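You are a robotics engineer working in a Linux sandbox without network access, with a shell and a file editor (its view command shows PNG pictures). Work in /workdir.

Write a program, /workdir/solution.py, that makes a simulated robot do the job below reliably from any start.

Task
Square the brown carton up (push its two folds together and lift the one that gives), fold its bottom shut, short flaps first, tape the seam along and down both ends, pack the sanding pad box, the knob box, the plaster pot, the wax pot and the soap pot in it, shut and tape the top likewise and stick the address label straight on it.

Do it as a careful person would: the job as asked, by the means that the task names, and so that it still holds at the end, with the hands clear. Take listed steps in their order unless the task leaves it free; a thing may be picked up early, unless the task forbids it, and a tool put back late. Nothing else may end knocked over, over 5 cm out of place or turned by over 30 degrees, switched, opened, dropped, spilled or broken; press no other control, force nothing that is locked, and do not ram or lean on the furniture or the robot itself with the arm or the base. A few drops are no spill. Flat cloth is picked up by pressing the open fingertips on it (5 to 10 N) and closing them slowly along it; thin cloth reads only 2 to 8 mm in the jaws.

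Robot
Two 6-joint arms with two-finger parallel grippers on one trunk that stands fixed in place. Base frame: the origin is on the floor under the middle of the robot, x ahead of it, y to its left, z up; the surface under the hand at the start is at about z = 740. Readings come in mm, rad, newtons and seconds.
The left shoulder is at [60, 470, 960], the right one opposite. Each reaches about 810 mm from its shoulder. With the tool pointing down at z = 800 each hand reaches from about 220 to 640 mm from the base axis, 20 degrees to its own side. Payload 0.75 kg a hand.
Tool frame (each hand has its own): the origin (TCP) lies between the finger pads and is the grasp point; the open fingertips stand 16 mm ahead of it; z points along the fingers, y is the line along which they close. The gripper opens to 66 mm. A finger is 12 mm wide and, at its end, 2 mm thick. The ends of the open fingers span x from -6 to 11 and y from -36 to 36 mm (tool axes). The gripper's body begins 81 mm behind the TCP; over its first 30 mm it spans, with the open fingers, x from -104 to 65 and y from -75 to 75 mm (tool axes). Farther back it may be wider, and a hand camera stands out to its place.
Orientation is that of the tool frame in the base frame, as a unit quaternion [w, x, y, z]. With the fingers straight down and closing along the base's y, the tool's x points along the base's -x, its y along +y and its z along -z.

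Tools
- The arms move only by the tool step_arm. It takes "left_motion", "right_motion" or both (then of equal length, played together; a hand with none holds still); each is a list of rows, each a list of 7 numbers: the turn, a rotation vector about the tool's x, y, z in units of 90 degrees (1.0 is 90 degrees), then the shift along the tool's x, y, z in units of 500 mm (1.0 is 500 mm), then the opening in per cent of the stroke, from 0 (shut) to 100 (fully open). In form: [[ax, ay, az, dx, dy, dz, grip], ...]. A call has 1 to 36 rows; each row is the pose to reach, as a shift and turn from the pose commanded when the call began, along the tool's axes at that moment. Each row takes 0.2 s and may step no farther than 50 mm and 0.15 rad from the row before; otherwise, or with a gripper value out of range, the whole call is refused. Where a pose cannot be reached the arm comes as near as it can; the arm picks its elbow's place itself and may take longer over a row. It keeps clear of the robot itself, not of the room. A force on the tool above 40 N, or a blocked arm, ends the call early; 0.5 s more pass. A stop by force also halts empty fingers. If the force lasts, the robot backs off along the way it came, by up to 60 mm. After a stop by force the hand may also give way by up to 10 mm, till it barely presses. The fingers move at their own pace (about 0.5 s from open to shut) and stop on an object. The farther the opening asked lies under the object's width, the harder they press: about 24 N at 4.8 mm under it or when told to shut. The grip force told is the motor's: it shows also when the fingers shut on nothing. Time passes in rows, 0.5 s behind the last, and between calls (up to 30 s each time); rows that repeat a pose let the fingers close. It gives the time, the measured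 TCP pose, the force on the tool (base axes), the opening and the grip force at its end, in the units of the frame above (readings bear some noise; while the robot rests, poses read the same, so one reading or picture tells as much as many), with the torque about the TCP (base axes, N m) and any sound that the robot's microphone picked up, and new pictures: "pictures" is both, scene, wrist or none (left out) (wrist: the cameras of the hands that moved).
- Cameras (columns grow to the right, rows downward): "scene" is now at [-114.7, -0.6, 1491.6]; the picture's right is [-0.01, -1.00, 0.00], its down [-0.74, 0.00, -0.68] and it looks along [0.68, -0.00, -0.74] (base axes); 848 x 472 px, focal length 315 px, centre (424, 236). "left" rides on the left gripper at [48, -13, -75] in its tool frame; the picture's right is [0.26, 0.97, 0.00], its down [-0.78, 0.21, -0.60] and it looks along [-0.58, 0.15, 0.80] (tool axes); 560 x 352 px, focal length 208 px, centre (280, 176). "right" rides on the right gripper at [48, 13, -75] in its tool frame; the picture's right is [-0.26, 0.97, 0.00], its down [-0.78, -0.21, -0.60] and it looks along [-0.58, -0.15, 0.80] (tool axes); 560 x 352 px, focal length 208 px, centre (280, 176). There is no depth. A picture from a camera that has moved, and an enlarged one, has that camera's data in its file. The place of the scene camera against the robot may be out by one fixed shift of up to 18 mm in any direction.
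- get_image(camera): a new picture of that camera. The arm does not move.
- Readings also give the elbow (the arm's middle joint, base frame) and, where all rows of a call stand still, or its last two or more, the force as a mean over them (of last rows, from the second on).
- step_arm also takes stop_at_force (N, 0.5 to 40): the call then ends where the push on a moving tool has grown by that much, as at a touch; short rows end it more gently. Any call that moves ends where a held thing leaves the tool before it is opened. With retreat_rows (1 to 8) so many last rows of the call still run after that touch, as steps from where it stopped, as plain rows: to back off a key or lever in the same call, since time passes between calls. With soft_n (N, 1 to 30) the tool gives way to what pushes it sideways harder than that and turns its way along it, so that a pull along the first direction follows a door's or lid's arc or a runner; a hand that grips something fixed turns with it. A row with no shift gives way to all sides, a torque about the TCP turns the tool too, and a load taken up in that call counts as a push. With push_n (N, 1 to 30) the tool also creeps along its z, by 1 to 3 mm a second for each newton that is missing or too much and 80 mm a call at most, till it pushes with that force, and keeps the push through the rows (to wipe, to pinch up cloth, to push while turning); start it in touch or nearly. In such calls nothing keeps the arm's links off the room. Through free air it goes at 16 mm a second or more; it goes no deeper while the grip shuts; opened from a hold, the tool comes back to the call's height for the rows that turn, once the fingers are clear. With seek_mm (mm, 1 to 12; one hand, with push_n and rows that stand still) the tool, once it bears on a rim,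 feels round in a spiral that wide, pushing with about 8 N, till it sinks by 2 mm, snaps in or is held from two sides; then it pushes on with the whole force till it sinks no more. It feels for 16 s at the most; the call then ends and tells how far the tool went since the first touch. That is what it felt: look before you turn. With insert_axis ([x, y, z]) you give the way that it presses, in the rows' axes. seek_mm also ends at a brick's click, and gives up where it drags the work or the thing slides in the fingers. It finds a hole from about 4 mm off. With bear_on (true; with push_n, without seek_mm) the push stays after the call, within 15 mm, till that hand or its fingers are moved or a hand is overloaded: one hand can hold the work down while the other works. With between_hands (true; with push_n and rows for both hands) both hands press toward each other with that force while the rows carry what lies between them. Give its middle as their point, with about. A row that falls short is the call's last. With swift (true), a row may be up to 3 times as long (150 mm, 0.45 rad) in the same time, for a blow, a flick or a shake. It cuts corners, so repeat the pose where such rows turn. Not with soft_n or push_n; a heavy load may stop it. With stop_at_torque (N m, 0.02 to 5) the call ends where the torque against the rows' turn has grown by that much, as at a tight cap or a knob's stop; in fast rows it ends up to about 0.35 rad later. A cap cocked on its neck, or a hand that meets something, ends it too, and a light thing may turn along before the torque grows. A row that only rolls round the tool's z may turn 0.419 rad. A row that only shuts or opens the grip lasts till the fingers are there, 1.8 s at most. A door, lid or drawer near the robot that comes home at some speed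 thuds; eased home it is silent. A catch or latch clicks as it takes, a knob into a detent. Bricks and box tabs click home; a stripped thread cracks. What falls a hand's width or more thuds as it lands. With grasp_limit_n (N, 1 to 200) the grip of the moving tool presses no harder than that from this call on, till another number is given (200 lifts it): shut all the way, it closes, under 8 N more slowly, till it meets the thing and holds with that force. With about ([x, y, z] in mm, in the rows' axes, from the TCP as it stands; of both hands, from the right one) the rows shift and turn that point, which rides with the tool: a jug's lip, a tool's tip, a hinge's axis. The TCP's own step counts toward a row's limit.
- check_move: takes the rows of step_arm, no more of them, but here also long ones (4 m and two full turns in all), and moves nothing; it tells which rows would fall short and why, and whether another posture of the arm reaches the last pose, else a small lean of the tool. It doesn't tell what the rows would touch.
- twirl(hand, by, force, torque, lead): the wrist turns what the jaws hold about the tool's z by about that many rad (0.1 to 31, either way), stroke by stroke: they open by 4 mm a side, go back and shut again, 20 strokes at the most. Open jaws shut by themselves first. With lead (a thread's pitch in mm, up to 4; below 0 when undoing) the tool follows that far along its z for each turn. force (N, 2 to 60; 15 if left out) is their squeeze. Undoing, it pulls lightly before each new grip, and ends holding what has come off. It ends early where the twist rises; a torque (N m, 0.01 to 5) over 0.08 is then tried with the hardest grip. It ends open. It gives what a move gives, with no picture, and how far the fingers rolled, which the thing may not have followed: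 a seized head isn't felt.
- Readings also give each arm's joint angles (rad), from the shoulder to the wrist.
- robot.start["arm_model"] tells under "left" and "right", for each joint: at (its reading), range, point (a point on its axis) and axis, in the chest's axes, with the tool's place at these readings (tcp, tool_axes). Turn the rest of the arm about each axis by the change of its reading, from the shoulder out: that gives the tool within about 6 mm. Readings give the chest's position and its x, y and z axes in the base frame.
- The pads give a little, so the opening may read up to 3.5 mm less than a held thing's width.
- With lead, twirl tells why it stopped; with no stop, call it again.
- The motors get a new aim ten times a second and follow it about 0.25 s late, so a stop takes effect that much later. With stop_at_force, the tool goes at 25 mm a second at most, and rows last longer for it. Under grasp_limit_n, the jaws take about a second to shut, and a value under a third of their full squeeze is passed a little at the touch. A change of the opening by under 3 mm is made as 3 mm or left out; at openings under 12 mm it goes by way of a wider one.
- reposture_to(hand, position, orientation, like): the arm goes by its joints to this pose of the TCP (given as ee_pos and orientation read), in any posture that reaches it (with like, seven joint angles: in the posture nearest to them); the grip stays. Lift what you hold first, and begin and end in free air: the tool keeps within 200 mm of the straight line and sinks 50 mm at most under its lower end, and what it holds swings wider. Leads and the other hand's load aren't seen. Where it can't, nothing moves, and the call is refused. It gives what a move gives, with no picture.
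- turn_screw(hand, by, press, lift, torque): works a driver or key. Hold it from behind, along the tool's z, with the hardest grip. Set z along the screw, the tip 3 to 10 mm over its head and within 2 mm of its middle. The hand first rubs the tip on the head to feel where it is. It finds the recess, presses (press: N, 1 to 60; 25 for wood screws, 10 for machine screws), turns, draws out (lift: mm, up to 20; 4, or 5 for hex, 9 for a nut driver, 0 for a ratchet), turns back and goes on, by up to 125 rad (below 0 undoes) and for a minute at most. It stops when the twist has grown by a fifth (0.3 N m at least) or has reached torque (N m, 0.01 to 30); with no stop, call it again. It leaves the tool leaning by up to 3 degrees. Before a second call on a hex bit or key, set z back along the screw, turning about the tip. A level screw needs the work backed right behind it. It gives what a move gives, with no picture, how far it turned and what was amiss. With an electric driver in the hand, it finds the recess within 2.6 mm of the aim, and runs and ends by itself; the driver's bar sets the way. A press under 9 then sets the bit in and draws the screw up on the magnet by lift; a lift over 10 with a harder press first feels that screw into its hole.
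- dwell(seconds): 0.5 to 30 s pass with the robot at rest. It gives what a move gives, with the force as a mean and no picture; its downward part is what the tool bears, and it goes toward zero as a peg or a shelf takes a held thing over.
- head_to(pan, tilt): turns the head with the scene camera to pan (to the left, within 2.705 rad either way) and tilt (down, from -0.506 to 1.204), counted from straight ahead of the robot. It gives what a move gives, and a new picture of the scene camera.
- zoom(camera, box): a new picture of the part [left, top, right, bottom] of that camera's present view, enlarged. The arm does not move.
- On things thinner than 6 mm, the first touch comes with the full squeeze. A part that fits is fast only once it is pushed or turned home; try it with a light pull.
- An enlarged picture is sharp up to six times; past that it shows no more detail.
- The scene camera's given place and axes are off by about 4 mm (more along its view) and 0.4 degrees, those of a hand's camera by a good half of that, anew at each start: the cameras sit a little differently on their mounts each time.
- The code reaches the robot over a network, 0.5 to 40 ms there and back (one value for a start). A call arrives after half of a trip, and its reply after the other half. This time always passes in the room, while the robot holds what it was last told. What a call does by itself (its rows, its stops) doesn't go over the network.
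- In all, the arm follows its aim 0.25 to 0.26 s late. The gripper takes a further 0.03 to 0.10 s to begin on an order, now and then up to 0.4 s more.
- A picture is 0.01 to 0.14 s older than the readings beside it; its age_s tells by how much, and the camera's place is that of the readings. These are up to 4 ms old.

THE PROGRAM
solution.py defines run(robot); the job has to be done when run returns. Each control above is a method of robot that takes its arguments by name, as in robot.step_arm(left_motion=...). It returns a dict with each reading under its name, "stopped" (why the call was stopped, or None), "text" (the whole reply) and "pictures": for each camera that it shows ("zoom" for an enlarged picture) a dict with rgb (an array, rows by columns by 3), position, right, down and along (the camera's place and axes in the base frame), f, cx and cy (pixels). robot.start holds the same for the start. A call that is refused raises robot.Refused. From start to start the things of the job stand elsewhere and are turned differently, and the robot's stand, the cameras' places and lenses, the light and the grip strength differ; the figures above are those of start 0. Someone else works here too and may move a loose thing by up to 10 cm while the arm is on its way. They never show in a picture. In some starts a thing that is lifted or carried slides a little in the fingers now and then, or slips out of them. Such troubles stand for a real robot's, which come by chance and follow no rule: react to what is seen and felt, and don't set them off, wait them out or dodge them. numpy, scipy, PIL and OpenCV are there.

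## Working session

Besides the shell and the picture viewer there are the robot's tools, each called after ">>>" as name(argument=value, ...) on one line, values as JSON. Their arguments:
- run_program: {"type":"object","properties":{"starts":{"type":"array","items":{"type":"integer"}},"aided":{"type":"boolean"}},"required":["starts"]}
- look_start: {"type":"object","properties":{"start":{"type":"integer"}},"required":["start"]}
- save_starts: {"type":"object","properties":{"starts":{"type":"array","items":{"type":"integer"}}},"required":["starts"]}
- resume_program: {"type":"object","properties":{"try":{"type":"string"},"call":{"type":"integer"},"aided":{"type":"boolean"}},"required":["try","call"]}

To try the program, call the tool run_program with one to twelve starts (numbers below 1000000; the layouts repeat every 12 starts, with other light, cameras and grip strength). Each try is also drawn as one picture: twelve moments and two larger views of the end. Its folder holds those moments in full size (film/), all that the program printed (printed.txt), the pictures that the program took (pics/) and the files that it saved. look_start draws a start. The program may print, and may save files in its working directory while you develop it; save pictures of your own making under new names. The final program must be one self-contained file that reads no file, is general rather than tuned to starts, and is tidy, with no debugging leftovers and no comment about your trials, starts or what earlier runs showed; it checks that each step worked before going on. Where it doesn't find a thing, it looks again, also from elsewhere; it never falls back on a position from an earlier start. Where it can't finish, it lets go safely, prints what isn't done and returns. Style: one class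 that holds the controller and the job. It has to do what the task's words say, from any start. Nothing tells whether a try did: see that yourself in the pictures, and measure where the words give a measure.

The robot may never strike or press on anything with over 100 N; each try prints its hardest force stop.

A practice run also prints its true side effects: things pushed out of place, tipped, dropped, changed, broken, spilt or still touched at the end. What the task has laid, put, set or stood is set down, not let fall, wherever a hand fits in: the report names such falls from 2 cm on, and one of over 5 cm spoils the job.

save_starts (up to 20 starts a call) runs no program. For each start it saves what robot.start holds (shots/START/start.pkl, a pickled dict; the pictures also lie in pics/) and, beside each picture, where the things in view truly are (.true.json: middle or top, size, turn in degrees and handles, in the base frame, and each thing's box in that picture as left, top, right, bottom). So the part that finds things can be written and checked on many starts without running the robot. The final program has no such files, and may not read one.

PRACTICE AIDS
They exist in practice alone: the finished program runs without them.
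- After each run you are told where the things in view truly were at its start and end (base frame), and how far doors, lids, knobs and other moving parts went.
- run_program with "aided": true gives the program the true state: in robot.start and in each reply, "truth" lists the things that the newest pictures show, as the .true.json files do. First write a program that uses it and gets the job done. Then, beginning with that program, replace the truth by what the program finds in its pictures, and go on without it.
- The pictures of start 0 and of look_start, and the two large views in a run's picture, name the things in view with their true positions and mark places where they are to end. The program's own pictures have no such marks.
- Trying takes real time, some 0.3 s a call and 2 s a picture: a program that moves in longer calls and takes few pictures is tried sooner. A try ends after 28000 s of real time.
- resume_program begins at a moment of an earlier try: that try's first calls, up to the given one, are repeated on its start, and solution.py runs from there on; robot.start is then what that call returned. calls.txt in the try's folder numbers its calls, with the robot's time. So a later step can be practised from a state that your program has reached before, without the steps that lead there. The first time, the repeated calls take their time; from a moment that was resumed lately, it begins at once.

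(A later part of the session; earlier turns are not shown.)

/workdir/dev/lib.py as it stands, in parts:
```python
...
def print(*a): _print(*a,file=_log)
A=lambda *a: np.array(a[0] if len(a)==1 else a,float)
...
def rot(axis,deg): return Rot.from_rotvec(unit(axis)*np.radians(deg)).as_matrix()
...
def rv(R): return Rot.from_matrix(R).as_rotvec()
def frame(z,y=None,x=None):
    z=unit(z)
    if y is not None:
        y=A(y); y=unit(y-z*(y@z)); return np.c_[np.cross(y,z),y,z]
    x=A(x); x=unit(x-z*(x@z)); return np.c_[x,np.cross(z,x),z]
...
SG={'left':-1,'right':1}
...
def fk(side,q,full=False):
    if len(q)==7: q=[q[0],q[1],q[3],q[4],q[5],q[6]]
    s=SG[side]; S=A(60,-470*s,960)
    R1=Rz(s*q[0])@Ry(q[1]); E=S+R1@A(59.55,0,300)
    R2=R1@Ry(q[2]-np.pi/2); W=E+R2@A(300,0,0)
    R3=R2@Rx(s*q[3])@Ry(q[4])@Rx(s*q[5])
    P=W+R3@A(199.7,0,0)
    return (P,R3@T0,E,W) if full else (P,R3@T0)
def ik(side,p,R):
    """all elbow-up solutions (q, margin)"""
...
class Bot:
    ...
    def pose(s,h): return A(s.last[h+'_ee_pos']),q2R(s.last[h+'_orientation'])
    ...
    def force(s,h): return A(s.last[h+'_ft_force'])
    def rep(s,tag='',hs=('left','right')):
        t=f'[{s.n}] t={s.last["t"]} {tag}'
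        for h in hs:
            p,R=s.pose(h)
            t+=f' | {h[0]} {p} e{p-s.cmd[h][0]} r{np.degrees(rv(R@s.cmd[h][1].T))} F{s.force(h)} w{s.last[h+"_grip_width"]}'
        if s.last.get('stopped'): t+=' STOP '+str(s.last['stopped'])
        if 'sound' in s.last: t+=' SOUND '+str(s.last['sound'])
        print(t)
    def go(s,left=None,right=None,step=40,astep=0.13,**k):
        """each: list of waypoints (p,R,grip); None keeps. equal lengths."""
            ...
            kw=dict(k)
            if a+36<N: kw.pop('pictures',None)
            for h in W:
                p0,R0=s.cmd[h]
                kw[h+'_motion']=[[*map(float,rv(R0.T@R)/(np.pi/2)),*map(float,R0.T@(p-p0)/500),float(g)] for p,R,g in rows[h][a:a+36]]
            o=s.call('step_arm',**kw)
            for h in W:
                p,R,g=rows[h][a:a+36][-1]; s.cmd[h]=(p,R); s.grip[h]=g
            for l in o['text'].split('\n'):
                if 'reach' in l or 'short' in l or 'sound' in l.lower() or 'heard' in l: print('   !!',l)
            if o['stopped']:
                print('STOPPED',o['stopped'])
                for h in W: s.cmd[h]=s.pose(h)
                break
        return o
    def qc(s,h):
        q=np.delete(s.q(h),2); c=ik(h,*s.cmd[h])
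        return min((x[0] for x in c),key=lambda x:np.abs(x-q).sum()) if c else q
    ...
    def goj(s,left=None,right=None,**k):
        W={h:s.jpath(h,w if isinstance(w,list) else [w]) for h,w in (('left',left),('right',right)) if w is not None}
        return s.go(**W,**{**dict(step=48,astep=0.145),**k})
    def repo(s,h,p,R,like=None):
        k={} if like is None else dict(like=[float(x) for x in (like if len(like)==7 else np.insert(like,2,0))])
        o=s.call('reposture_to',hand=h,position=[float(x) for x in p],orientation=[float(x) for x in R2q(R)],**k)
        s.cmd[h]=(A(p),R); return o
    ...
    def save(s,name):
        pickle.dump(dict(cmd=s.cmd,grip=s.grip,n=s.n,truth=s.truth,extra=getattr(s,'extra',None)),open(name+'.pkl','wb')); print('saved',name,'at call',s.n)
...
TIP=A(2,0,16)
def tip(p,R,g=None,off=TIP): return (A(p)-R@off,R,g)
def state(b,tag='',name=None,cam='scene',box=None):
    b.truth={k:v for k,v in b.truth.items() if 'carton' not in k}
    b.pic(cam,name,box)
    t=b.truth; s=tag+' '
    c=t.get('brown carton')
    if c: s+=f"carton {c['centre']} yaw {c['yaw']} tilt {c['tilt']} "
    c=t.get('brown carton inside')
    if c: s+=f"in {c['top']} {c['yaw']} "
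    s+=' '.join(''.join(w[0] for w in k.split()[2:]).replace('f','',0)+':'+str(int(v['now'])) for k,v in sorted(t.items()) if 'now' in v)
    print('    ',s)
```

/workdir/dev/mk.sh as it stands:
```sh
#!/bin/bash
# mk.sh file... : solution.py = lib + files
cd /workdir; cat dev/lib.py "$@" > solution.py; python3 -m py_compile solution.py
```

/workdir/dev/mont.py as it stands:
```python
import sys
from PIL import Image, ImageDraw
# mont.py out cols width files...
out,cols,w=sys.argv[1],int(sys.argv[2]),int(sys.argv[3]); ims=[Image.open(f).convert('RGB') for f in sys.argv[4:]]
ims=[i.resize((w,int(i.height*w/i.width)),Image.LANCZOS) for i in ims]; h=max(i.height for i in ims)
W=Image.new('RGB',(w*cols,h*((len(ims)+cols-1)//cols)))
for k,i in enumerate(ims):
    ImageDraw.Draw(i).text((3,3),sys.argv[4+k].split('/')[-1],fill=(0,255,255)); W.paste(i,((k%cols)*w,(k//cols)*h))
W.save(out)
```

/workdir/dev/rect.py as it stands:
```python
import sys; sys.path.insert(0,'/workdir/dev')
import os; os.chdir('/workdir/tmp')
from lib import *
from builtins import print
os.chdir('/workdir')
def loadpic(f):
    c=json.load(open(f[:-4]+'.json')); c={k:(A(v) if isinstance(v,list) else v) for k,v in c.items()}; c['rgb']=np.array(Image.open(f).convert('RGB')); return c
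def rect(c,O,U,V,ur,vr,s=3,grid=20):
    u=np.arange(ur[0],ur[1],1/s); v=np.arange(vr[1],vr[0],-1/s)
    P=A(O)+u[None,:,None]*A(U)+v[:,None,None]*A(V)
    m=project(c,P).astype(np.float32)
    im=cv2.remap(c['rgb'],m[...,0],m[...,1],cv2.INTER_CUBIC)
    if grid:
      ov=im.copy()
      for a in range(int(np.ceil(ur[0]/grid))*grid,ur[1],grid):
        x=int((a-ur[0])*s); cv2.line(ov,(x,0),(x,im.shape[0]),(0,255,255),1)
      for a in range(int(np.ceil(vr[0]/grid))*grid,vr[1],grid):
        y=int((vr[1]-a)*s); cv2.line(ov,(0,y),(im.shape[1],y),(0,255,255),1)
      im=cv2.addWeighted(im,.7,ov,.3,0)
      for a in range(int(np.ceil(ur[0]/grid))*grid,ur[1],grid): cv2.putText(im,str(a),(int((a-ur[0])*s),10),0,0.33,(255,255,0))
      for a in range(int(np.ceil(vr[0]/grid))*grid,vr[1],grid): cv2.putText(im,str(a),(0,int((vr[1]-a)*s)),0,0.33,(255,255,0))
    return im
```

```bash
cd /workdir; d=$(ls -d runs/* | tail -1); sed 's/ r\[[^]]*\]//g' $d/log.txt;  python3 dev/mont.py tmp/a.png 3 500 $d/v1.png $d/w[1-4]*.png $d/x.png
```

```text
[1] t=5.2  | l [439.5 225.4 880.3] e[4.5 2.  4.2] F[ 1.7 -0.2  2.4] w65.9 | r [ 433.8 -232.1  872.3] e[-1.2  3.1 -3.7] F[ 6.4  3.7 -1.3] w65.9
      carton [435.0, 80.0, 742.0] yaw -90.0 tilt 0 in [390.0, 80.0, 828.0] -90.0 bbf:0 btf:0 bw:178 ftf:0 lbf:0 ltf:0 lw:2
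{'name': 'red tape gun', 'centre': [454.0, -300.0, 769.0], 'size': [307.0, 125.0, 58.0], 'yaw': 0.0, 'tilt': 0, 'foot_top_z': [740.0, 798.0], 'handles': [[361.0, -317.0, 769.0]]}
[3] t=6.5  | l [441.  223.5 787.3] e[6.  0.1 6.2] F[ 0.5 -1.5  1.1] w65.9 | r [ 437.9 -228.   793.3] e[ 2.9  7.2 12.3] F[0.2 0.8 7.2] w65.9
[4] t=7.2 z752 | l [441.2 223.3 773.4] e[ 6.2 -0.1  5.3] F[ 1.8 -0.1  1.9] w65.9 | r [ 435.5 -227.2  774.7] e[0.5 8.  6.7] F[1.2 0.5 2.3] w65.9
[5] t=7.9 z746 | l [441.2 223.3 767.5] e[ 6.2 -0.1  5.4] F[ 1.1 -0.7  1.8] w65.9 | r [ 436.7 -227.3  769.7] e[1.7 7.9 7.7] F[-0.4  0.9  3.4] w65.9
[6] t=8.6 z742 | l [440.5 223.4 762.6] e[5.5 0.  4.5] F[ 1.7 -1.5  2.1] w65.9 | r [ 436.5 -227.5  766.3] e[1.5 7.7 8.3] F[-2.2  1.8  5.2] w65.9
[7] t=9.3 z738 | l [440.5 223.7 759.8] e[5.5 0.3 5.7] F[1.  0.6 4.6] w65.9 | r [ 436.8 -226.7  763.3] e[1.8 8.5 9.3] F[-2.   1.7  7.1] w65.9
[8] t=10.1 z734 | l [440.6 223.6 759.8] e[5.6 0.2 9.7] F[-1.4  1.2 13.4] w65.9 | r [ 435.9 -226.2  758.5] e[0.9 9.  8.5] F[-0.1  1.5  5.2] w65.9
[9] t=10.8 z730 | l [440.8 223.7 759.7] e[ 5.8  0.3 13.6] F[-4.   4.1 19.5] w65.9 | r [ 436.3 -225.9  758. ] e[ 1.3  9.3 12. ] F[-4.6 -2.7 13.4] w65.9
[10] t=11.5 z738 | l [440.6 223.7 759.7] e[5.6 0.3 5.6] F[ 0.7  0.4 10.1] w65.9 | r [ 435.8 -226.5  757.8] e[0.8 8.7 3.8] F[0.7 1.6 2.4] w65.9
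[11] t=12.2 z742 | l [440.4 223.8 759.7] e[5.4 0.4 1.6] F[ 1.7 -1.1  3. ] w65.9 | r [ 434.4 -227.5  758.1] e[-0.6  7.7  0.1] F[ 4.7  3.1 -0.8] w65.9
[12] t=12.9 d12 | l [438.9 221.4 759.5] e[3.9 8.  1.4] F[-5.3  4.5  3.7] w65.9 | r [ 432.5 -224.1  759.1] e[-2.5  1.1  1.1] F[-3.8 -2.5  2.1] w65.9
[13] t=13.7 d6 | l [436.5 212.7 759.3] e[1.5 5.3 1.2] F[-5.6  4.6  4.5] w65.9 | r [ 433.9 -217.8  761.1] e[-1.1  1.4  3.1] F[-4.5 -2.4  1.5] w65.9
[14] t=14.4 d2 | l [437.9 210.6 759.3] e[2.9 7.2 1.2] F[-5.3  4.9  2.4] w65.9 | r [ 434.2 -216.   760.8] e[-0.8 -0.8  2.8] F[-4.7 -4.6  1.2] w65.9
[15] t=15.1 d-2 | l [440.  210.1 759.4] e[ 5.  10.7  1.3] F[-5.3  7.2  3.4] w65.9 | r [ 434.9 -216.   759.4] e[-0.1 -4.8  1.4] F[-5.1 -5.9  0.8] w65.9
[16] t=15.8 d-6 | l [441.3 210.1 759.3] e[ 6.3 14.7  1.2] F[-5.8  9.9  6.3] w65.9 | r [ 435.7 -216.2  758.7] e[ 0.7 -9.   0.7] F[-5.9 -8.9  2.7] w65.9
      carton [434.0, 79.0, 742.0] yaw -89.0 tilt 0 in [390.0, 78.0, 828.0] -89.0 bbf:0 bw:178 ftf:0 lbf:0 ltf:0 lw:2 rbf:0
[18] t=16.8 a5 | l [441.4 210.4 759.3] e[ 6.4 15.   1.2] F[-5.3 10.   5.4] w65.9 | r [ 437.1 -215.8  759.7] e[ 2.1 -9.5 -8. ] F[ 6.  -3.9 -4. ] w65.9
      carton [435.0, 79.0, 742.0] yaw -89.0 tilt 0 in [390.0, 79.0, 829.0] -89.0 bbf:0 bw:178 ftf:0 lbf:0 ltf:0 lw:2 rbf:0
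[20] t=17.9 a10 | l [441.4 210.5 759.3] e[ 6.4 15.1  1.2] F[-4.9  9.7  6.1] w65.9 | r [ 437.6 -215.9  773. ] e[  2.6 -10.9  -9.2] F[ 5.3 -4.6 -3.1] w65.9
      carton [435.0, 80.0, 746.0] yaw -89.0 tilt 2 in [391.0, 82.0, 833.0] -89.0 bbf:0 bw:178 ftf:0 lbf:0 ltf:0 lw:2 rbf:0
[22] t=19.2 a20 | l [441.7 210.8 759.3] e[ 6.7 15.4  1.2] F[-4.5 10.6  6.1] w65.9 | r [ 442.1 -214.6  800.9] e[  7.1 -15.9  -9.6] F[ 5.6 -7.  -2.7] w65.9
      carton [437.0, 81.0, 754.0] yaw -89.0 tilt 6 in [392.0, 89.0, 841.0] -89.0 bbf:0 bw:178 ftf:0 lbf:0 ltf:0 lw:2 rbf:0
[24] t=20.6 a30 | l [441.9 211.2 759.1] e[ 6.9 15.8  1. ] F[-4.3  9.5  8. ] w65.9 | r [ 446.5 -210.9  827.1] e[ 11.5 -23.4  -9.8] F[  6.  -11.   -0.7] w65.9
      carton [438.0, 82.0, 763.0] yaw -88.0 tilt 10 in [393.0, 96.0, 848.0] -88.0 bw:178 fbf:0 ftf:0 lbf:0 ltf:0 lw:2 rbf:0
[26] t=21.9 a40 | l [442.3 213.  759. ] e[ 7.3 17.6  0.9] F[-5.2 10.6  8.5] w65.9 | r [ 449.4 -205.6  849.4] e[ 14.4 -33.8 -11.1] F[  1.6 -17.8   2.1] w65.9
      carton [439.0, 85.0, 770.0] yaw -87.0 tilt 13 in [394.0, 103.0, 854.0] -87.0 bw:178 fbf:0 ftf:0 lbf:0 ltf:0 lw:2 rbf:0
saved s1 at call 27
      carton [432.0, 70.0, 742.0] yaw -88.0 tilt 0 in [388.0, 68.0, 828.0] -88.0 bw:178 fbf:0 ftf:0 lbf:0 ltf:0 lw:2 rbf:0
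```

View /workdir/tmp/a.png

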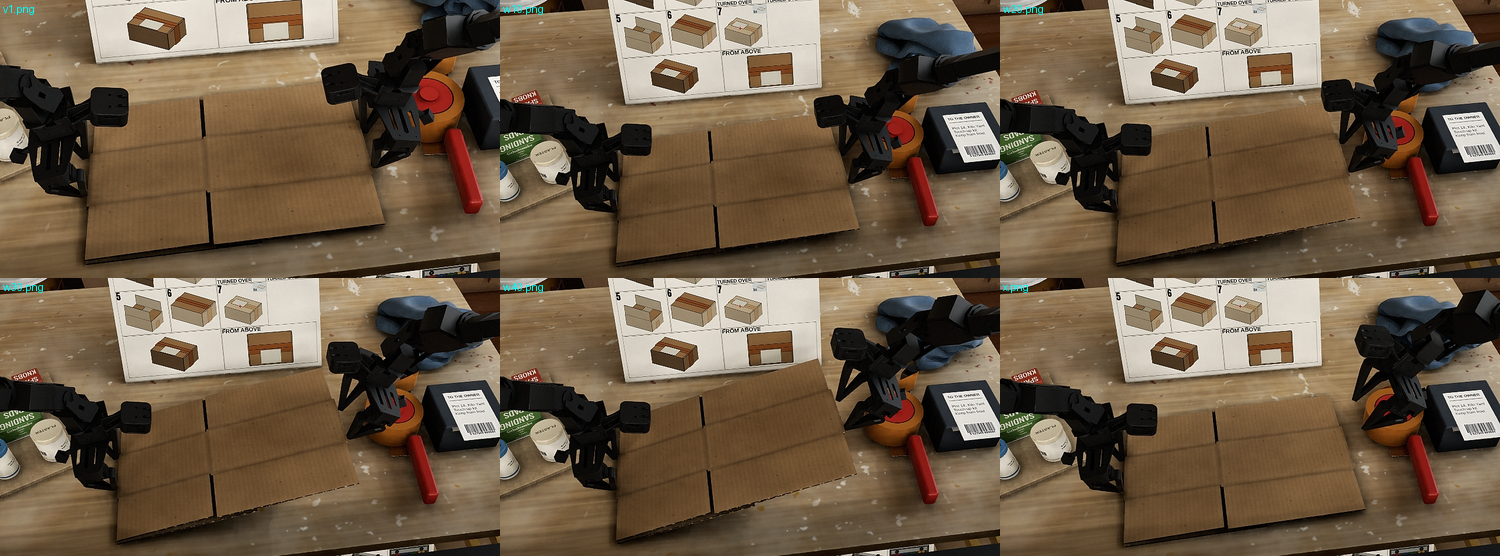

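```bash
cd /workdir
cat > dev/e1.py <<'EOF'
def run(robot):
    b=Bot(robot); C=A(435,80,742); u=-Y
    TL=lambda a:frame([0,-np.sin(np.radians(a)),-np.cos(np.radians(a))],x=Y)
    TR=lambda a:frame([0,np.sin(np.radians(a)),-np.cos(np.radians(a))],x=-Y)
    L=C-120*u; Rr=C+291*u
    at=lambda p,z:A(p[0],p[1],z)
    b.cmd={'left':tip(at(L+6*u,742),TL(12))[:2],'right':tip(at(Rr-6*u,742),TR(15))[:2]}; b.n=16
    for d in (14,22,28,34,40,46):
        b.go(left=tip(at(L+d*u,741),TL(12)),right=tip(at(Rr-d*u,746),TR(15))); b.rep(f'd{d}')
        state(b,'',f'v{d}',box=[220,120,580,330])
        if b.last['stopped']: break
EOF
dev/mk.sh dev/e1.py
```

```text
(no output)
```

>>> resume_program(try="006_start6", call=16, aided=true)

```text
start 6: the program ran to its end; ended at 20 s after 10 calls; force stops 1, the hardest at 40 N; side effects: parcel is still touched; parcel back is still touched; picture: runs/007_start6/film.png
truly, at the start (base frame, mm): brown carton middle [435.0, 80.0, 742.0], turned -90.0 degrees; sanding pad box middle [567.0, 392.0, 766.0], turned 114.0 degrees; brown carton inside top [390.0, 80.0, 828.0], turned -90.0 degrees; knob box middle [665.0, 388.0, 769.0], turned 114.0 degrees; plaster pot middle [502.0, 317.0, 780.0], turned 114.0 degrees; wax pot middle [630.0, 466.0, 769.0], turned 114.0 degrees; soap pot middle [467.0, 396.0, 783.0], turned 114.0 degrees; address label middle [439.0, -445.0, 815.0], turned -90.0 degrees; brown carton back bottom flap middle [341.0, -90.0, 752.0], turned to 0.0 degrees (shut 90.0, open 0.0); brown carton back wall middle [435.0, -90.0, 752.0], turned to 178.0 degrees (shut 90.0, open 0.0); brown carton front bottom flap middle [341.0, 80.0, 742.0], turned to 0.0 degrees (shut 90.0, open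 0.0); brown carton left bottom flap middle [345.0, 115.0, 749.0], turned to 0.0 degrees (shut 90.0, open 0.0); brown carton back top flap middle [529.0, -90.0, 752.0], turned to 0.0 degrees (shut 90.0, open 0.0); brown carton left wall middle [435.0, 115.0, 749.0], turned to 2.0 degrees (shut 90.0, open 0.0); brown carton front top flap middle [529.0, 80.0, 742.0], turned to 0.0 degrees (shut 90.0, open 0.0); brown carton left top flap middle [525.0, 115.0, 749.0], turned to 0.0 degrees (shut 90.0, open 0.0)
truly, at the end (base frame, mm): brown carton middle [442.0, 78.0, 742.0], turned -88.0 degrees; sanding pad box middle [567.0, 392.0, 766.0], turned 114.0 degrees; brown carton inside top [398.0, 77.0, 829.0], turned -88.0 degrees; knob box middle [665.0, 388.0, 769.0], turned 114.0 degrees; plaster pot middle [502.0, 317.0, 780.0], turned 114.0 degrees; wax pot middle [630.0, 466.0, 769.0], turned 114.0 degrees; soap pot middle [467.0, 396.0, 783.0], turned 114.0 degrees; address label middle [439.0, -445.0, 815.0], turned -90.0 degrees; brown carton left wall middle [441.0, 113.0, 749.0], turned to 2.0 degrees (shut 90.0, open 0.0); brown carton right wall middle [448.0, -127.0, 745.0], turned to 2.0 degrees (shut 90.0, open 0.0); red tape gun middle [453.0, -324.0, 769.0], turned -4.0 degrees; brown carton left top flap middle [531.0, 116.0, 749.0], turned to 0.0 degrees (shut 90.0, open 0.0); brown carton back wall middle [447.0, -92.0, 752.0], turned to 178.0 degrees (shut 90.0, open 0.0); brown carton right bottom flap middle [358.0, -129.0, 745.0], turned to -0.0 degrees (shut 90.0, open 0.0); brown carton right top flap middle [538.0, -124.0, 745.0], turned to -0.0 degrees (shut 90.0, open 0.0); brown carton left bottom flap middle [352.0, 111.0, 749.0],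 turned to 0.0 degrees (shut 90.0, open 0.0)
truly, parts that move: brown carton back bottom flap turns from 90 (shut) to 0 (open) degrees: 0 at the start, 0 to 0 on the way, 0 at the end; brown carton back wall turns from 90 (shut) to 0 (open) degrees: 178 at the start, 178 to 178 on the way, 178 at the end; brown carton front bottom flap turns from 90 (shut) to 0 (open) degrees: 0 at the start, 0 to 0 on the way, 0 at the end; brown carton left bottom flap turns from 90 (shut) to 0 (open) degrees: 0 at the start, 0 to 0 on the way, 0 at the end; brown carton back top flap turns from 90 (shut) to 0 (open) degrees: 0 at the start, 0 to 0 on the way, 0 at the end; brown carton left wall turns from 90 (shut) to 0 (open) degrees: 2 at the start, 2 to 2 on the way, 2 at the end; brown carton front top flap turns from 90 (shut) to 0 (open) degrees: 0 at the start, 0 to 0 on the way, 0 at the end; brown carton left top flap turns from 90 (shut) to 0 (open) degrees: 0 at the start, 0 to 0 on the way, 0 at the end
```

```bash
cd /workdir; d=$(ls -d runs/* | tail -1); sed 's/ r\[[^]]*\]//g' $d/log.txt
```

```text
[17] t=16.5 d14 | l [444.6 209.6 759.2] e[ 9.6 22.2  2.1] F[-7.6 13.3  8.7] w65.9 | r [ 439.1 -216.7  759.9] e[  4.1 -17.5  -2.1] F[ -5.9 -13.8   2.4] w65.9
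      carton [438.0, 78.0, 742.0] yaw -89.0 tilt 0 in [393.0, 78.0, 829.0] -89.0 bbf:0 bw:178 ftf:0 lbf:0 ltf:0 lw:2 rbf:0
[19] t=17.4 d22 | l [445.7 209.5 758.6] e[10.7 30.1  1.5] F[-11.   19.7  14.5] w65.9 | r [ 441.5 -216.9  758.7] e[  6.5 -25.7  -3.3] F[ -5.8 -17.3   2.8] w65.9
      carton [439.0, 78.0, 742.0] yaw -89.0 tilt 0 in [395.0, 78.0, 828.0] -89.0 bbf:0 bw:178 ftf:0 lbf:0 ltf:0 lw:2 rbf:0
[21] t=18.4 d28 | l [446.2 209.6 758.5] e[11.2 36.2  1.4] F[-14.4  22.3  16.7] w65.9 | r [ 443.6 -217.   758.5] e[  8.6 -31.8  -3.5] F[ -9.6 -22.    6.5] w65.9
      carton [440.0, 78.0, 742.0] yaw -89.0 tilt 0 in [395.0, 78.0, 828.0] -89.0 bbf:0 bw:178 ftf:0 lbf:0 ltf:0 lw:2 rbf:0
[23] t=19.3 d34 | l [447.  209.4 758.2] e[12.  42.   1.1] F[-16.1  26.   20.3] w65.9 | r [ 446.1 -216.7  758.4] e[ 11.1 -37.5  -3.6] F[ -9.6 -25.    9.4] w65.9
      carton [441.0, 79.0, 742.0] yaw -89.0 tilt 0 in [397.0, 78.0, 828.0] -89.0 bbf:0 bw:178 ftf:0 lbf:0 ltf:0 lw:2 rbf:0
STOPPED stopped in row 1 (left hand): the force on the tool passed its limit at 40 N (the readings are from after the stop); the commanded pose is now the measured one
[25] t=20.3 d40 | l [449.3 209.  758.7] e[0. 0. 0.] F[ 4.9 -2.2  3.2] w65.9 | r [ 448.3 -217.8  758.5] e[0. 0. 0.] F[ 3.2  0.9 -1.1] w65.9 STOP stopped in row 1 (left hand): the force on the tool passed its limit at 40 N (the readings are from after the stop); the commanded pose is now the measured one
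      carton [442.0, 78.0, 742.0] yaw -88.0 tilt 0 in [398.0, 77.0, 829.0] -88.0 bbf:0 bw:178 ftf:0 lbf:0 ltf:0 lw:2 rbf:0
```

```bash
cd /workdir
python3 - <<'EOF'
s=open('dev/lib.py').read()
s=s.replace("""            for l in o['text']""","""            s.rec(o)
            for l in o['text']""")
s=s.replace("""    def qc(s,h):""","""    def rec(s,o):
        with open('rec.jsonl','a') as f:
            f.write(json.dumps({h:dict(n=s.n,qc=s.qc(h).tolist(),q=o[h+'_joint angles'],F=o[h+'_ft_force'],M=o[h+'_moment'],p=o[h+'_ee_pos'],o=o[h+'_orientation'],st=bool(o['stopped'])) for h in SG})+'\\n')
    def qc(s,h):""")
s+='''
def jac(h,q):
    q=A(q); q=np.delete(q,2) if len(q)==7 else q
    p,R=fk(h,q); J=np.zeros((6,6))
    for i in range(6):
        d=np.zeros(6); d[i]=1e-5; p1,R1=fk(h,q+d); J[:3,i]=(p1-p)/1e-2; J[3:,i]=rv(R1@R.T)/1e-5
    return J
'''
open('dev/lib.py','w').write(s)
EOF
cat > dev/e1.py <<'EOF'
def run(robot):
    b=Bot(robot); rng=np.random.default_rng(0)
    for q0 in ([0.7,0.3,1.5,0.,1.2,0.5],[0.8,0.6,1.1,0.5,0.7,-0.5],[0.6,0.0,2.0,-0.6,0.6,0.]):
        q0=A(q0); q=q0
        b.goj(left=fk('left',q),right=fk('right',q))
        for i in range(14):
            q=q+rng.choice([-1,1],6)*rng.choice([0.01,0.02,0.05,0.1],6); q=np.clip(q,q0-.12,q0+.12)
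            b.go(left=fk('left',q),right=fk('right',q))
        b.rep()
EOF
dev/mk.sh dev/e1.py
```

```text
(no output)
```

>>> run_program(starts=[6])

```text
start 6: the program ran to its end; ended at 44 s after 45 calls; force stops 0; side effects: none; picture: runs/008_start6/film.png
truly, at the start (base frame, mm): brown carton middle [435.0, 80.0, 742.0], turned -90.0 degrees; sanding pad box middle [567.0, 392.0, 766.0], turned 114.0 degrees; brown carton inside top [390.0, 80.0, 828.0], turned -90.0 degrees; knob box middle [665.0, 388.0, 769.0], turned 114.0 degrees; plaster pot middle [502.0, 317.0, 780.0], turned 114.0 degrees; wax pot middle [630.0, 466.0, 769.0], turned 114.0 degrees; soap pot middle [467.0, 396.0, 783.0], turned 114.0 degrees; address label middle [439.0, -445.0, 815.0], turned -90.0 degrees; brown carton back bottom flap middle [341.0, -90.0, 752.0], turned to 0.0 degrees (shut 90.0, open 0.0); brown carton back wall middle [435.0, -90.0, 752.0], turned to 178.0 degrees (shut 90.0, open 0.0); brown carton front bottom flap middle [341.0, 80.0, 742.0], turned to 0.0 degrees (shut 90.0, open 0.0); brown carton left bottom flap middle [345.0, 115.0, 749.0], turned to 0.0 degrees (shut 90.0, open 0.0); brown carton back top flap middle [529.0, -90.0, 752.0], turned to 0.0 degrees (shut 90.0, open 0.0); brown carton left wall middle [435.0, 115.0, 749.0], turned to 2.0 degrees (shut 90.0, open 0.0); brown carton front top flap middle [529.0, 80.0, 742.0], turned to 0.0 degrees (shut 90.0, open 0.0); brown carton left top flap middle [525.0, 115.0, 749.0], turned to 0.0 degrees (shut 90.0, open 0.0)
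truly, at the end (base frame, mm): brown carton middle [435.0, 80.0, 742.0], turned -90.0 degrees; sanding pad box middle [567.0, 392.0, 766.0], turned 114.0 degrees; brown carton inside top [390.0, 80.0, 828.0], turned -90.0 degrees; knob box middle [665.0, 388.0, 769.0], turned 114.0 degrees; plaster pot middle [502.0, 317.0, 780.0], turned 114.0 degrees; wax pot middle [630.0, 466.0, 769.0], turned 114.0 degrees; soap pot middle [467.0, 396.0, 783.0], turned 114.0 degrees; address label middle [439.0, -445.0, 815.0], turned -90.0 degrees; red tape gun middle [454.0, -300.0, 769.0], turned 0.0 degrees; brown carton left wall middle [435.0, 115.0, 749.0], turned to 2.0 degrees (shut 90.0, open 0.0); brown carton back wall middle [435.0, -90.0, 752.0], turned to 178.0 degrees (shut 90.0, open 0.0); brown carton left top flap middle [525.0, 115.0, 749.0], turned to 0.0 degrees (shut 90.0, open 0.0); brown carton back top flap middle [529.0, -90.0, 752.0], turned to 0.0 degrees (shut 90.0, open 0.0); brown carton left bottom flap middle [345.0, 115.0, 749.0], turned to 0.0 degrees (shut 90.0, open 0.0); brown carton back bottom flap middle [341.0, -90.0, 752.0], turned to 0.0 degrees (shut 90.0, open 0.0); brown carton front top flap middle [529.0, 80.0, 742.0], turned to 0.0 degrees (shut 90.0, open 0.0)
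truly, parts that move: brown carton back bottom flap turns from 90 (shut) to 0 (open) degrees: 0 at the start, 0 to 0 on the way, 0 at the end; brown carton back wall turns from 90 (shut) to 0 (open) degrees: 178 at the start, 178 to 178 on the way, 178 at the end; brown carton front bottom flap turns from 90 (shut) to 0 (open) degrees: 0 at the start, 0 to 0 on the way, 0 at the end; brown carton left bottom flap turns from 90 (shut) to 0 (open) degrees: 0 at the start, 0 to 0 on the way, 0 at the end; brown carton back top flap turns from 90 (shut) to 0 (open) degrees: 0 at the start, 0 to 0 on the way, 0 at the end; brown carton left wall turns from 90 (shut) to 0 (open) degrees: 2 at the start, 2 to 2 on the way, 2 at the end; brown carton front top flap turns from 90 (shut) to 0 (open) degrees: 0 at the start, 0 to 0 on the way, 0 at the end; brown carton left top flap turns from 90 (shut) to 0 (open) degrees: 0 at the start, 0 to 0 on the way, 0 at the end
```

```bash
cd /workdir; d=$(ls -d runs/* | tail -1); cat $d/log.txt; cat > dev/t.py <<EOF
from rect import *
np.set_printoptions(precision=2)
D=[json.loads(l) for l in open('$d/rec.jsonl')]
import matplotlib; matplotlib.use('Agg'); import matplotlib.pyplot as plt
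fig,ax=plt.subplots(3,6,figsize=(17,8))
for h in SG:
    qc=A([d[h]['qc'] for d in D]); q=np.delete(A([d[h]['q'] for d in D]),2,1); e=qc-q
    tau=A([jac(h,d[h]['q']).T@np.r_[d[h]['F'],d[h]['M']] for d in D])
    for j in range(6):
        ax[0,j].plot(e[:,j],tau[:,j],'.'); ax[1,j].scatter(np.diff(qc[:,j]).clip(-.15,.15),e[1:,j],s=8); ax[2,j].plot(e[:,j],'.-')
        print(h,j,np.polyfit(e[:,j],tau[:,j],1))
plt.tight_layout(); plt.savefig('tmp/a.png',dpi=80)
EOF
python3 dev/t.py
```

```text
[15] t=13.3  | l [381.5 140.6 983. ] e[ 0.8  4.9 -3.2] r[ 0.7 -0.2 -0.1] F[-3.7  5.2 -2.3] w65.9 | r [ 379.3 -138.6  987.5] e[-1.4 -2.9  1.3] r[ 0.3  0.2 -0.3] F[-4.4 -4.5 -2. ] w65.9
STOPPED stopped in row 10 (left hand): the arm was blocked (hand on the other arm); the commanded pose is now the measured one
[30] t=28.8  | l [ 558.9   35.2 1129.9] e[ 55.   58.7 -18.2] r[ 3.4 -0.   6.6] F[-1.2 20.8 -5.1] w64.0 | r [ 554.3  -30.8 1142.8] e[ 50.4 -54.3  -5.3] r[-2.4 -1.7 -6.1] F[ -1.5 -20.6  -0.7] w64.0
[45] t=43.6  | l [451.5 207.2 996.7] e[-0.6  2.3  8.1] r[-0.7 -0.8  0.4] F[-0.6  1.1  0.6] w65.9 | r [ 449.7 -206.7  993.3] e[-2.4 -1.8  4.7] r[ 0.4 -0.4 -0.5] F[-1.8 -1.8  1.1] w65.9Traceback (most recent call last):
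  File "/workdir/dev/t.py", line 4, in <module>
    import matplotlib; matplotlib.use('Agg'); import matplotlib.pyplot as plt
    ^^^^^^^^^^^^^^^^^
ModuleNotFoundError: No module named 'matplotlib'
```

```bash
cd /workdir; d=$(ls -d runs/* | tail -1); cat > dev/t.py <<EOF
from rect import *
np.set_printoptions(precision=0)
D=[json.loads(l) for l in open('$d/rec.jsonl')]
ok=np.r_[1:15,31:45]
for h in SG:
    qc=A([d[h]['qc'] for d in D]); q=np.delete(A([d[h]['q'] for d in D]),2,1); e=qc-q
    tau=A([jac(h,d[h]['q']).T@np.r_[d[h]['F'],d[h]['M']] for d in D]); dq=np.vstack([np.zeros(6),np.diff(qc,axis=0)])
    for j in range(6):
        k=np.polyfit(e[ok,j],tau[ok,j],1); print(h,j,k.round(2).tolist(),'res',np.std(np.polyval(k,e[ok,j])-tau[ok,j]).round(2))
        if h=='right': print('   ',' '.join(f'{dq[i,j]*1e3:.0f}:{e[i,j]*1e3:.0f}' for i in ok))
D=[]
EOF
python3 dev/t.py
```

```text
left 0 [-27.13, -0.07] res 0.45
left 1 [-9.73, 0.03] res 0.79
left 2 [-118.25, -0.05] res 0.79
left 3 [-6.93, 0.04] res 0.15
left 4 [-21.4, -0.2] res 0.83
left 5 [-6.95, -0.0] res 0.06
right 0 [-32.02, -0.14] res 0.41
    10:7 50:3 -100:-7 -10:-4 -70:1 50:5 -50:1 20:5 -20:1 100:1 50:4 50:0 -10:-8 20:5 50:-1 -50:-6 10:4 50:4 10:3 50:-3 0:-3 -50:-12 10:-4 40:-4 -10:-14 -50:-10 50:-4 10:-3
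right 1 [-27.87, 0.29] res 0.68
    10:-8 100:12 10:12 -10:2 10:12 -0:12 -20:-7 20:13 -10:3 -100:-16 -50:-14 -10:-8 -20:-9 20:11 100:20 20:22 -0:19 -50:0 50:19 0:15 -0:14 -50:-3 50:14 -50:-5 20:13 -100:-5 -20:-6 100:18
right 2 [-129.95, -0.8] res 0.7
    10:2 20:8 10:2 -10:-8 20:-3 70:-7 0:-10 0:-10 -100:-7 50:11 50:9 0:6 -100:-12 -20:-11 -50:-19 -50:-25 10:-13 50:-5 -20:-20 20:0 50:3 20:2 -100:-16 -50:-14 0:-14 0:-14 0:-10 -0:-10
right 3 [2.4, 0.01] res 0.14
    -100:-9 100:-3 -100:-9 -20:-10 -0:-12 -0:-12 50:-12 -10:-14 100:-11 -10:-7 -20:-8 50:-2 50:3 -50:-7 20:5 100:5 -50:-3 10:2 -10:1 50:10 0:7 -10:4 -100:5 -20:1 -50:5 20:8 100:15 20:9
right 4 [-40.0, -0.02] res 0.79
    -50:2 50:-3 10:2 -50:1 -80:-2 20:11 -20:0 50:9 -10:-6 100:5 100:8 -100:-3 -20:-4 10:0 10:-1 -100:4 100:6 100:10 10:6 0:-1 0:-1 -0:-1 0:-1 -10:-6 -50:-7 -50:-6 -20:-7 50:-2
right 5 [-2.85, -0.02] res 0.07
    -100:-8 10:3 50:6 -50:-4 50:15 -20:2 20:17 -50:-2 10:15 -10:3 -30:-4 -0:-2 0:-2 100:4 -10:-13 50:3 -10:-8 50:5 40:-2 -10:-16 10:-6 -20:-19 10:-16 10:-7 0:-16 -100:-18 50:-10 -20:-16
```

```bash
cd /workdir; cat > dev/e1.py <<'EOF'
def run(robot):
    b=Bot(robot); C=A(435,80,742); u=-Y
    TL=lambda a:frame([0,-np.sin(np.radians(a)),-np.cos(np.radians(a))],x=Y)
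    TR=lambda a:frame([0,np.sin(np.radians(a)),-np.cos(np.radians(a))],x=-Y)
    L=C-120*u; Rr=C+291*u
    at=lambda p,z:A(p[0],p[1],z)
    b.cmd={'left':tip(at(L+6*u,742),TL(12))[:2],'right':tip(at(Rr-6*u,742),TR(15))[:2]}; b.n=16
    for i,(dz,F,da) in enumerate([(20,15,0),(0,25,0),(0,30,0),(10,30,8),(10,30,8)]):
        pl,Rl=b.cmd['left']; pr,Rr=b.cmd['right']
        o=b.go(left=[tip(pl+Rl@TIP,rot(X,-da*(k+1)/12)@Rl) for k in range(12)],right=[(pr+Z*dz*(k+1)/12,Rr) for k in range(12)],push_n=F,between_hands=True); b.rep(f'F{F}')
        if i==0: print(o['text'])
        state(b,'',f'v{i}',box=[220,120,580,330])
        if b.last['stopped']: break
EOF
dev/mk.sh dev/e1.py
```

```text
(no output)
```

>>> resume_program(try="006_start6", call=16, aided=true)

```text
start 6: the program ran to its end; ended at 21 s after 4 calls; force stops 1, the hardest at 40 N; side effects: parcel is still touched; picture: runs/009_start6/film.png
truly, at the start (base frame, mm): brown carton middle [435.0, 80.0, 742.0], turned -90.0 degrees; sanding pad box middle [567.0, 392.0, 766.0], turned 114.0 degrees; brown carton inside top [390.0, 80.0, 828.0], turned -90.0 degrees; knob box middle [665.0, 388.0, 769.0], turned 114.0 degrees; plaster pot middle [502.0, 317.0, 780.0], turned 114.0 degrees; wax pot middle [630.0, 466.0, 769.0], turned 114.0 degrees; soap pot middle [467.0, 396.0, 783.0], turned 114.0 degrees; address label middle [439.0, -445.0, 815.0], turned -90.0 degrees; brown carton back bottom flap middle [341.0, -90.0, 752.0], turned to 0.0 degrees (shut 90.0, open 0.0); brown carton back wall middle [435.0, -90.0, 752.0], turned to 178.0 degrees (shut 90.0, open 0.0); brown carton front bottom flap middle [341.0, 80.0, 742.0], turned to 0.0 degrees (shut 90.0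, open 0.0); brown carton left bottom flap middle [345.0, 115.0, 749.0], turned to 0.0 degrees (shut 90.0, open 0.0); brown carton back top flap middle [529.0, -90.0, 752.0], turned to 0.0 degrees (shut 90.0, open 0.0); brown carton left wall middle [435.0, 115.0, 749.0], turned to 2.0 degrees (shut 90.0, open 0.0); brown carton front top flap middle [529.0, 80.0, 742.0], turned to 0.0 degrees (shut 90.0, open 0.0); brown carton left top flap middle [525.0, 115.0, 749.0], turned to 0.0 degrees (shut 90.0, open 0.0)
truly, at the end (base frame, mm): brown carton middle [444.0, 78.0, 745.0], turned -89.0 degrees; sanding pad box middle [567.0, 392.0, 766.0], turned 114.0 degrees; brown carton inside top [400.0, 79.0, 831.0], turned -89.0 degrees; knob box middle [665.0, 388.0, 769.0], turned 114.0 degrees; plaster pot middle [502.0, 317.0, 780.0], turned 114.0 degrees; wax pot middle [630.0, 466.0, 769.0], turned 114.0 degrees; soap pot middle [467.0, 396.0, 783.0], turned 114.0 degrees; address label middle [439.0, -445.0, 815.0], turned -90.0 degrees; brown carton left wall middle [444.0, 113.0, 751.0], turned to 2.0 degrees (shut 90.0, open 0.0); brown carton right wall middle [450.0, -127.0, 753.0], turned to 2.0 degrees (shut 90.0, open 0.0); red tape gun middle [453.0, -324.0, 769.0], turned -4.0 degrees; brown carton left top flap middle [533.0, 115.0, 751.0], turned to 0.0 degrees (shut 90.0, open 0.0); brown carton back wall middle [449.0, -92.0, 759.0], turned to 178.0 degrees (shut 90.0, open 0.0); brown carton right bottom flap middle [360.0, -129.0, 753.0], turned to -0.0 degrees (shut 90.0, open 0.0); brown carton right top flap middle [540.0, -125.0, 753.0], turned to -0.0 degrees (shut 90.0, open 0.0); brown carton left bottom flap middle [354.0, 111.0, 751.0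], turned to 0.0 degrees (shut 90.0, open 0.0)
truly, parts that move: brown carton back bottom flap turns from 90 (shut) to 0 (open) degrees: 0 at the start, 0 to 0 on the way, 0 at the end; brown carton back wall turns from 90 (shut) to 0 (open) degrees: 178 at the start, 178 to 178 on the way, 178 at the end; brown carton front bottom flap turns from 90 (shut) to 0 (open) degrees: 0 at the start, 0 to 0 on the way, 0 at the end; brown carton left bottom flap turns from 90 (shut) to 0 (open) degrees: 0 at the start, 0 to 0 on the way, 0 at the end; brown carton back top flap turns from 90 (shut) to 0 (open) degrees: 0 at the start, 0 to 0 on the way, 0 at the end; brown carton left wall turns from 90 (shut) to 0 (open) degrees: 2 at the start, 2 to 2 on the way, 2 at the end; brown carton front top flap turns from 90 (shut) to 0 (open) degrees: 0 at the start, 0 to 0 on the way, 0 at the end; brown carton left top flap turns from 90 (shut) to 0 (open) degrees: 0 at the start, 0 to 0 on the way, 0 at the end
```

```bash
cd /workdir; d=$(ls -d runs/* | tail -1); sed 's/ r\[[^]]*\]//g' $d/log.txt | grep -v '^left_\|^right_\|^chest'
```

```text
[17] t=18.7 F15 | l [446.  209.5 758.7] e[11.  14.1  0.6] F[-12.6  20.4  13.2] w65.9 | r [ 441.5 -217.2  764.9] e[  6.5 -10.  -13.1] F[ -2.  -15.5  -1.9] w65.9
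t: 18.7
left joints allow a turn about the tool's z of: [1.92, -4.189]
right joints allow a turn about the tool's z of: [4.189, -1.745]
head pan, tilt: [-0.131, 0.855]
      carton [439.0, 78.0, 744.0] yaw -89.0 tilt 1 in [395.0, 79.0, 830.0] -89.0 bw:178 lbf:0 ltf:0 lw:2 rbf:0 rtf:0 rw:2
STOPPED stopped in row 6 (left hand): the force on the tool passed its limit at 40 N (the readings are from after the stop); the commanded pose is now the measured one
[19] t=20.6 F25 | l [449.9 208.6 758.1] e[0. 0. 0.] F[ 4.2 -0.7  2.8] w65.9 | r [ 450.  -217.8  769.1] e[0. 0. 0.] F[0.  0.1 0.3] w65.9 STOP stopped in row 6 (left hand): the force on the tool passed its limit at 40 N (the readings are from after the stop); the commanded pose is now the measured one
      carton [444.0, 78.0, 745.0] yaw -89.0 tilt 1 in [400.0, 79.0, 831.0] -89.0 bw:178 lbf:0 ltf:0 lw:2 rbf:0 rtf:0 rw:2
```

```bash
cd /workdir
python3 - <<'EOF'
s=open('dev/lib.py').read()
s=s.replace("str(int(v['now']))","str(round(v['now']))")
s=s.replace("""    def repo(s""","""    def settle(s,tol=1.5,n=4,gain=.8,**T):
        for i in range(n):
            W={}
            for h,t in T.items():
                p,R=s.pose(h); e=A(t[0])-p; r=rv(t[1]@R.T)
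                if np.linalg.norm(e)>tol or np.linalg.norm(r)>.02: W[h]=(s.cmd[h][0]+gain*e,Rot.from_rotvec(gain*r).as_matrix()@s.cmd[h][1])
            if not W: break
            s.go(**W)
    def by(s,**D):
        k={a:D.pop(a) for a in list(D) if a not in SG}
        return s.go(**{h:(s.cmd[h][0]+A(d),None) for h,d in D.items()},**k)
    def tipat(s,h,off=None):
        p,R=s.pose(h); return p+R@(TIP if off is None else off)
    def touch(s,h,d=(0,0,-1),step=4,n=12,lag=7):
        d=A(d); e0=(s.cmd[h][0]-s.pose(h)[0])@d; stall=0
        for i in range(n):
            p0=s.pose(h)[0]; s.by(**{h:d*step})
            stall=stall+step if (s.pose(h)[0]-p0)@d<.25*step else 0
            if stall>=lag and s.force(h)@d<-7: return True
        return False
    def repo(s""")
s+='''
def aim(az,el): # direction: azimuth from +x to left, elevation below horizontal
    az,el=np.radians(az),np.radians(el); return A(np.cos(az)*np.cos(el),np.sin(az)*np.cos(el),-np.sin(el))
def reach(h,p,R): return max([m for q,m in ik(h,p,R)],default=-9)
'''
open('dev/lib.py','w').write(s)
EOF
cat > dev/e1.py <<'EOF'
def run(robot):
    b=Bot(robot); h='left'
    R=frame(aim(-25,35),y=Z); off=A(2,-34,16); d=aim(-25,0)
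    P=A(300,-5,740)-d*25
    print(ik(h,*tip(P,R,None,off)[:2]))
    b.goj(right=(A(400,-330,950),frame(-Z,y=Y)))
    b.goj(left=tip(P+Z*100,R,None,off)); b.go(left=tip(P+Z*14,R,None,off)); b.settle(left=tip(P+Z*14,R,None,off)); b.rep('',[h])
    print(b.touch(h)); b.rep('',[h]); z0=b.tipat(h,off)[2]; print('table',z0)
    P[2]=z0+5.5
    b.go(left=tip(P+Z*4,R,None,off)); b.settle(left=tip(P,R,None,off),tol=1); b.rep('',[h]); b.save('s')
    for i in range(8):
        P=P+d*(10 if i else 15); b.settle(left=tip(P,R,None,off),n=2,tol=1); print(b.tipat(h,off),b.force(h))
        state(b,'',f'v{i}',box=[300,190,480,330])
EOF
dev/mk.sh dev/e1.py
```

```text
(no output)
```

>>> run_program(starts=[6], aided=true)

```text
start 6: the program ran to its end; ended at 33 s after 38 calls; force stops 0; side effects: none; picture: runs/010_start6/film.png
truly, at the start (base frame, mm): brown carton middle [435.0, 80.0, 742.0], turned -90.0 degrees; sanding pad box middle [567.0, 392.0, 766.0], turned 114.0 degrees; brown carton inside top [390.0, 80.0, 828.0], turned -90.0 degrees; knob box middle [665.0, 388.0, 769.0], turned 114.0 degrees; plaster pot middle [502.0, 317.0, 780.0], turned 114.0 degrees; wax pot middle [630.0, 466.0, 769.0], turned 114.0 degrees; soap pot middle [467.0, 396.0, 783.0], turned 114.0 degrees; address label middle [439.0, -445.0, 815.0], turned -90.0 degrees; brown carton back bottom flap middle [341.0, -90.0, 752.0], turned to 0.0 degrees (shut 90.0, open 0.0); brown carton back wall middle [435.0, -90.0, 752.0], turned to 178.0 degrees (shut 90.0, open 0.0); brown carton front bottom flap middle [341.0, 80.0, 742.0], turned to 0.0 degrees (shut 90.0, open 0.0); brown carton left bottom flap middle [345.0, 115.0, 749.0], turned to 0.0 degrees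 (shut 90.0, open 0.0); brown carton back top flap middle [529.0, -90.0, 752.0], turned to 0.0 degrees (shut 90.0, open 0.0); brown carton left wall middle [435.0, 115.0, 749.0], turned to 2.0 degrees (shut 90.0, open 0.0); brown carton front top flap middle [529.0, 80.0, 742.0], turned to 0.0 degrees (shut 90.0, open 0.0); brown carton left top flap middle [525.0, 115.0, 749.0], turned to 0.0 degrees (shut 90.0, open 0.0)
truly, at the end (base frame, mm): brown carton middle [435.0, 80.0, 742.0], turned -90.0 degrees; sanding pad box middle [567.0, 392.0, 766.0], turned 114.0 degrees; brown carton inside top [390.0, 80.0, 828.0], turned -90.0 degrees; knob box middle [665.0, 388.0, 769.0], turned 114.0 degrees; plaster pot middle [502.0, 317.0, 780.0], turned 114.0 degrees; wax pot middle [630.0, 466.0, 769.0], turned 114.0 degrees; soap pot middle [467.0, 396.0, 783.0], turned 114.0 degrees; address label middle [439.0, -445.0, 815.0], turned -90.0 degrees; brown carton back bottom flap middle [341.0, -90.0, 752.0], turned to 0.0 degrees (shut 90.0, open 0.0); brown carton right bottom flap middle [345.0, -125.0, 745.0], turned to -0.0 degrees (shut 90.0, open 0.0); brown carton back wall middle [435.0, -90.0, 752.0], turned to 178.0 degrees (shut 90.0, open 0.0); brown carton right wall middle [435.0, -125.0, 745.0], turned to 2.0 degrees (shut 90.0, open 0.0); brown carton front bottom flap middle [341.0, 80.0, 742.0], turned to 0.0 degrees (shut 90.0, open 0.0); red tape gun middle [454.0, -300.0, 769.0], turned 0.0 degrees; label feeder middle [465.0, -445.0, 777.0], turned -90.0 degrees; brown carton back top flap middle [529.0, -90.0, 752.0], turned to 0.0 degrees (shut 90.0, open 0.0)
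truly, parts that move: brown carton back bottom flap turns from 90 (shut) to 0 (open) degrees: 0 at the start, 0 to 0 on the way, 0 at the end; brown carton back wall turns from 90 (shut) to 0 (open) degrees: 178 at the start, 178 to 178 on the way, 178 at the end; brown carton front bottom flap turns from 90 (shut) to 0 (open) degrees: 0 at the start, 0 to 0 on the way, 0 at the end; brown carton left bottom flap turns from 90 (shut) to 0 (open) degrees: 0 at the start, 0 to 0 on the way, 0 at the end; brown carton back top flap turns from 90 (shut) to 0 (open) degrees: 0 at the start, 0 to 0 on the way, 0 at the end; brown carton left wall turns from 90 (shut) to 0 (open) degrees: 2 at the start, 2 to 2 on the way, 2 at the end; brown carton front top flap turns from 90 (shut) to 0 (open) degrees: 0 at the start, 0 to 0 on the way, 0 at the end; brown carton left top flap turns from 90 (shut) to 0 (open) degrees: 0 at the start, 0 to 0 on the way, 0 at the end
```

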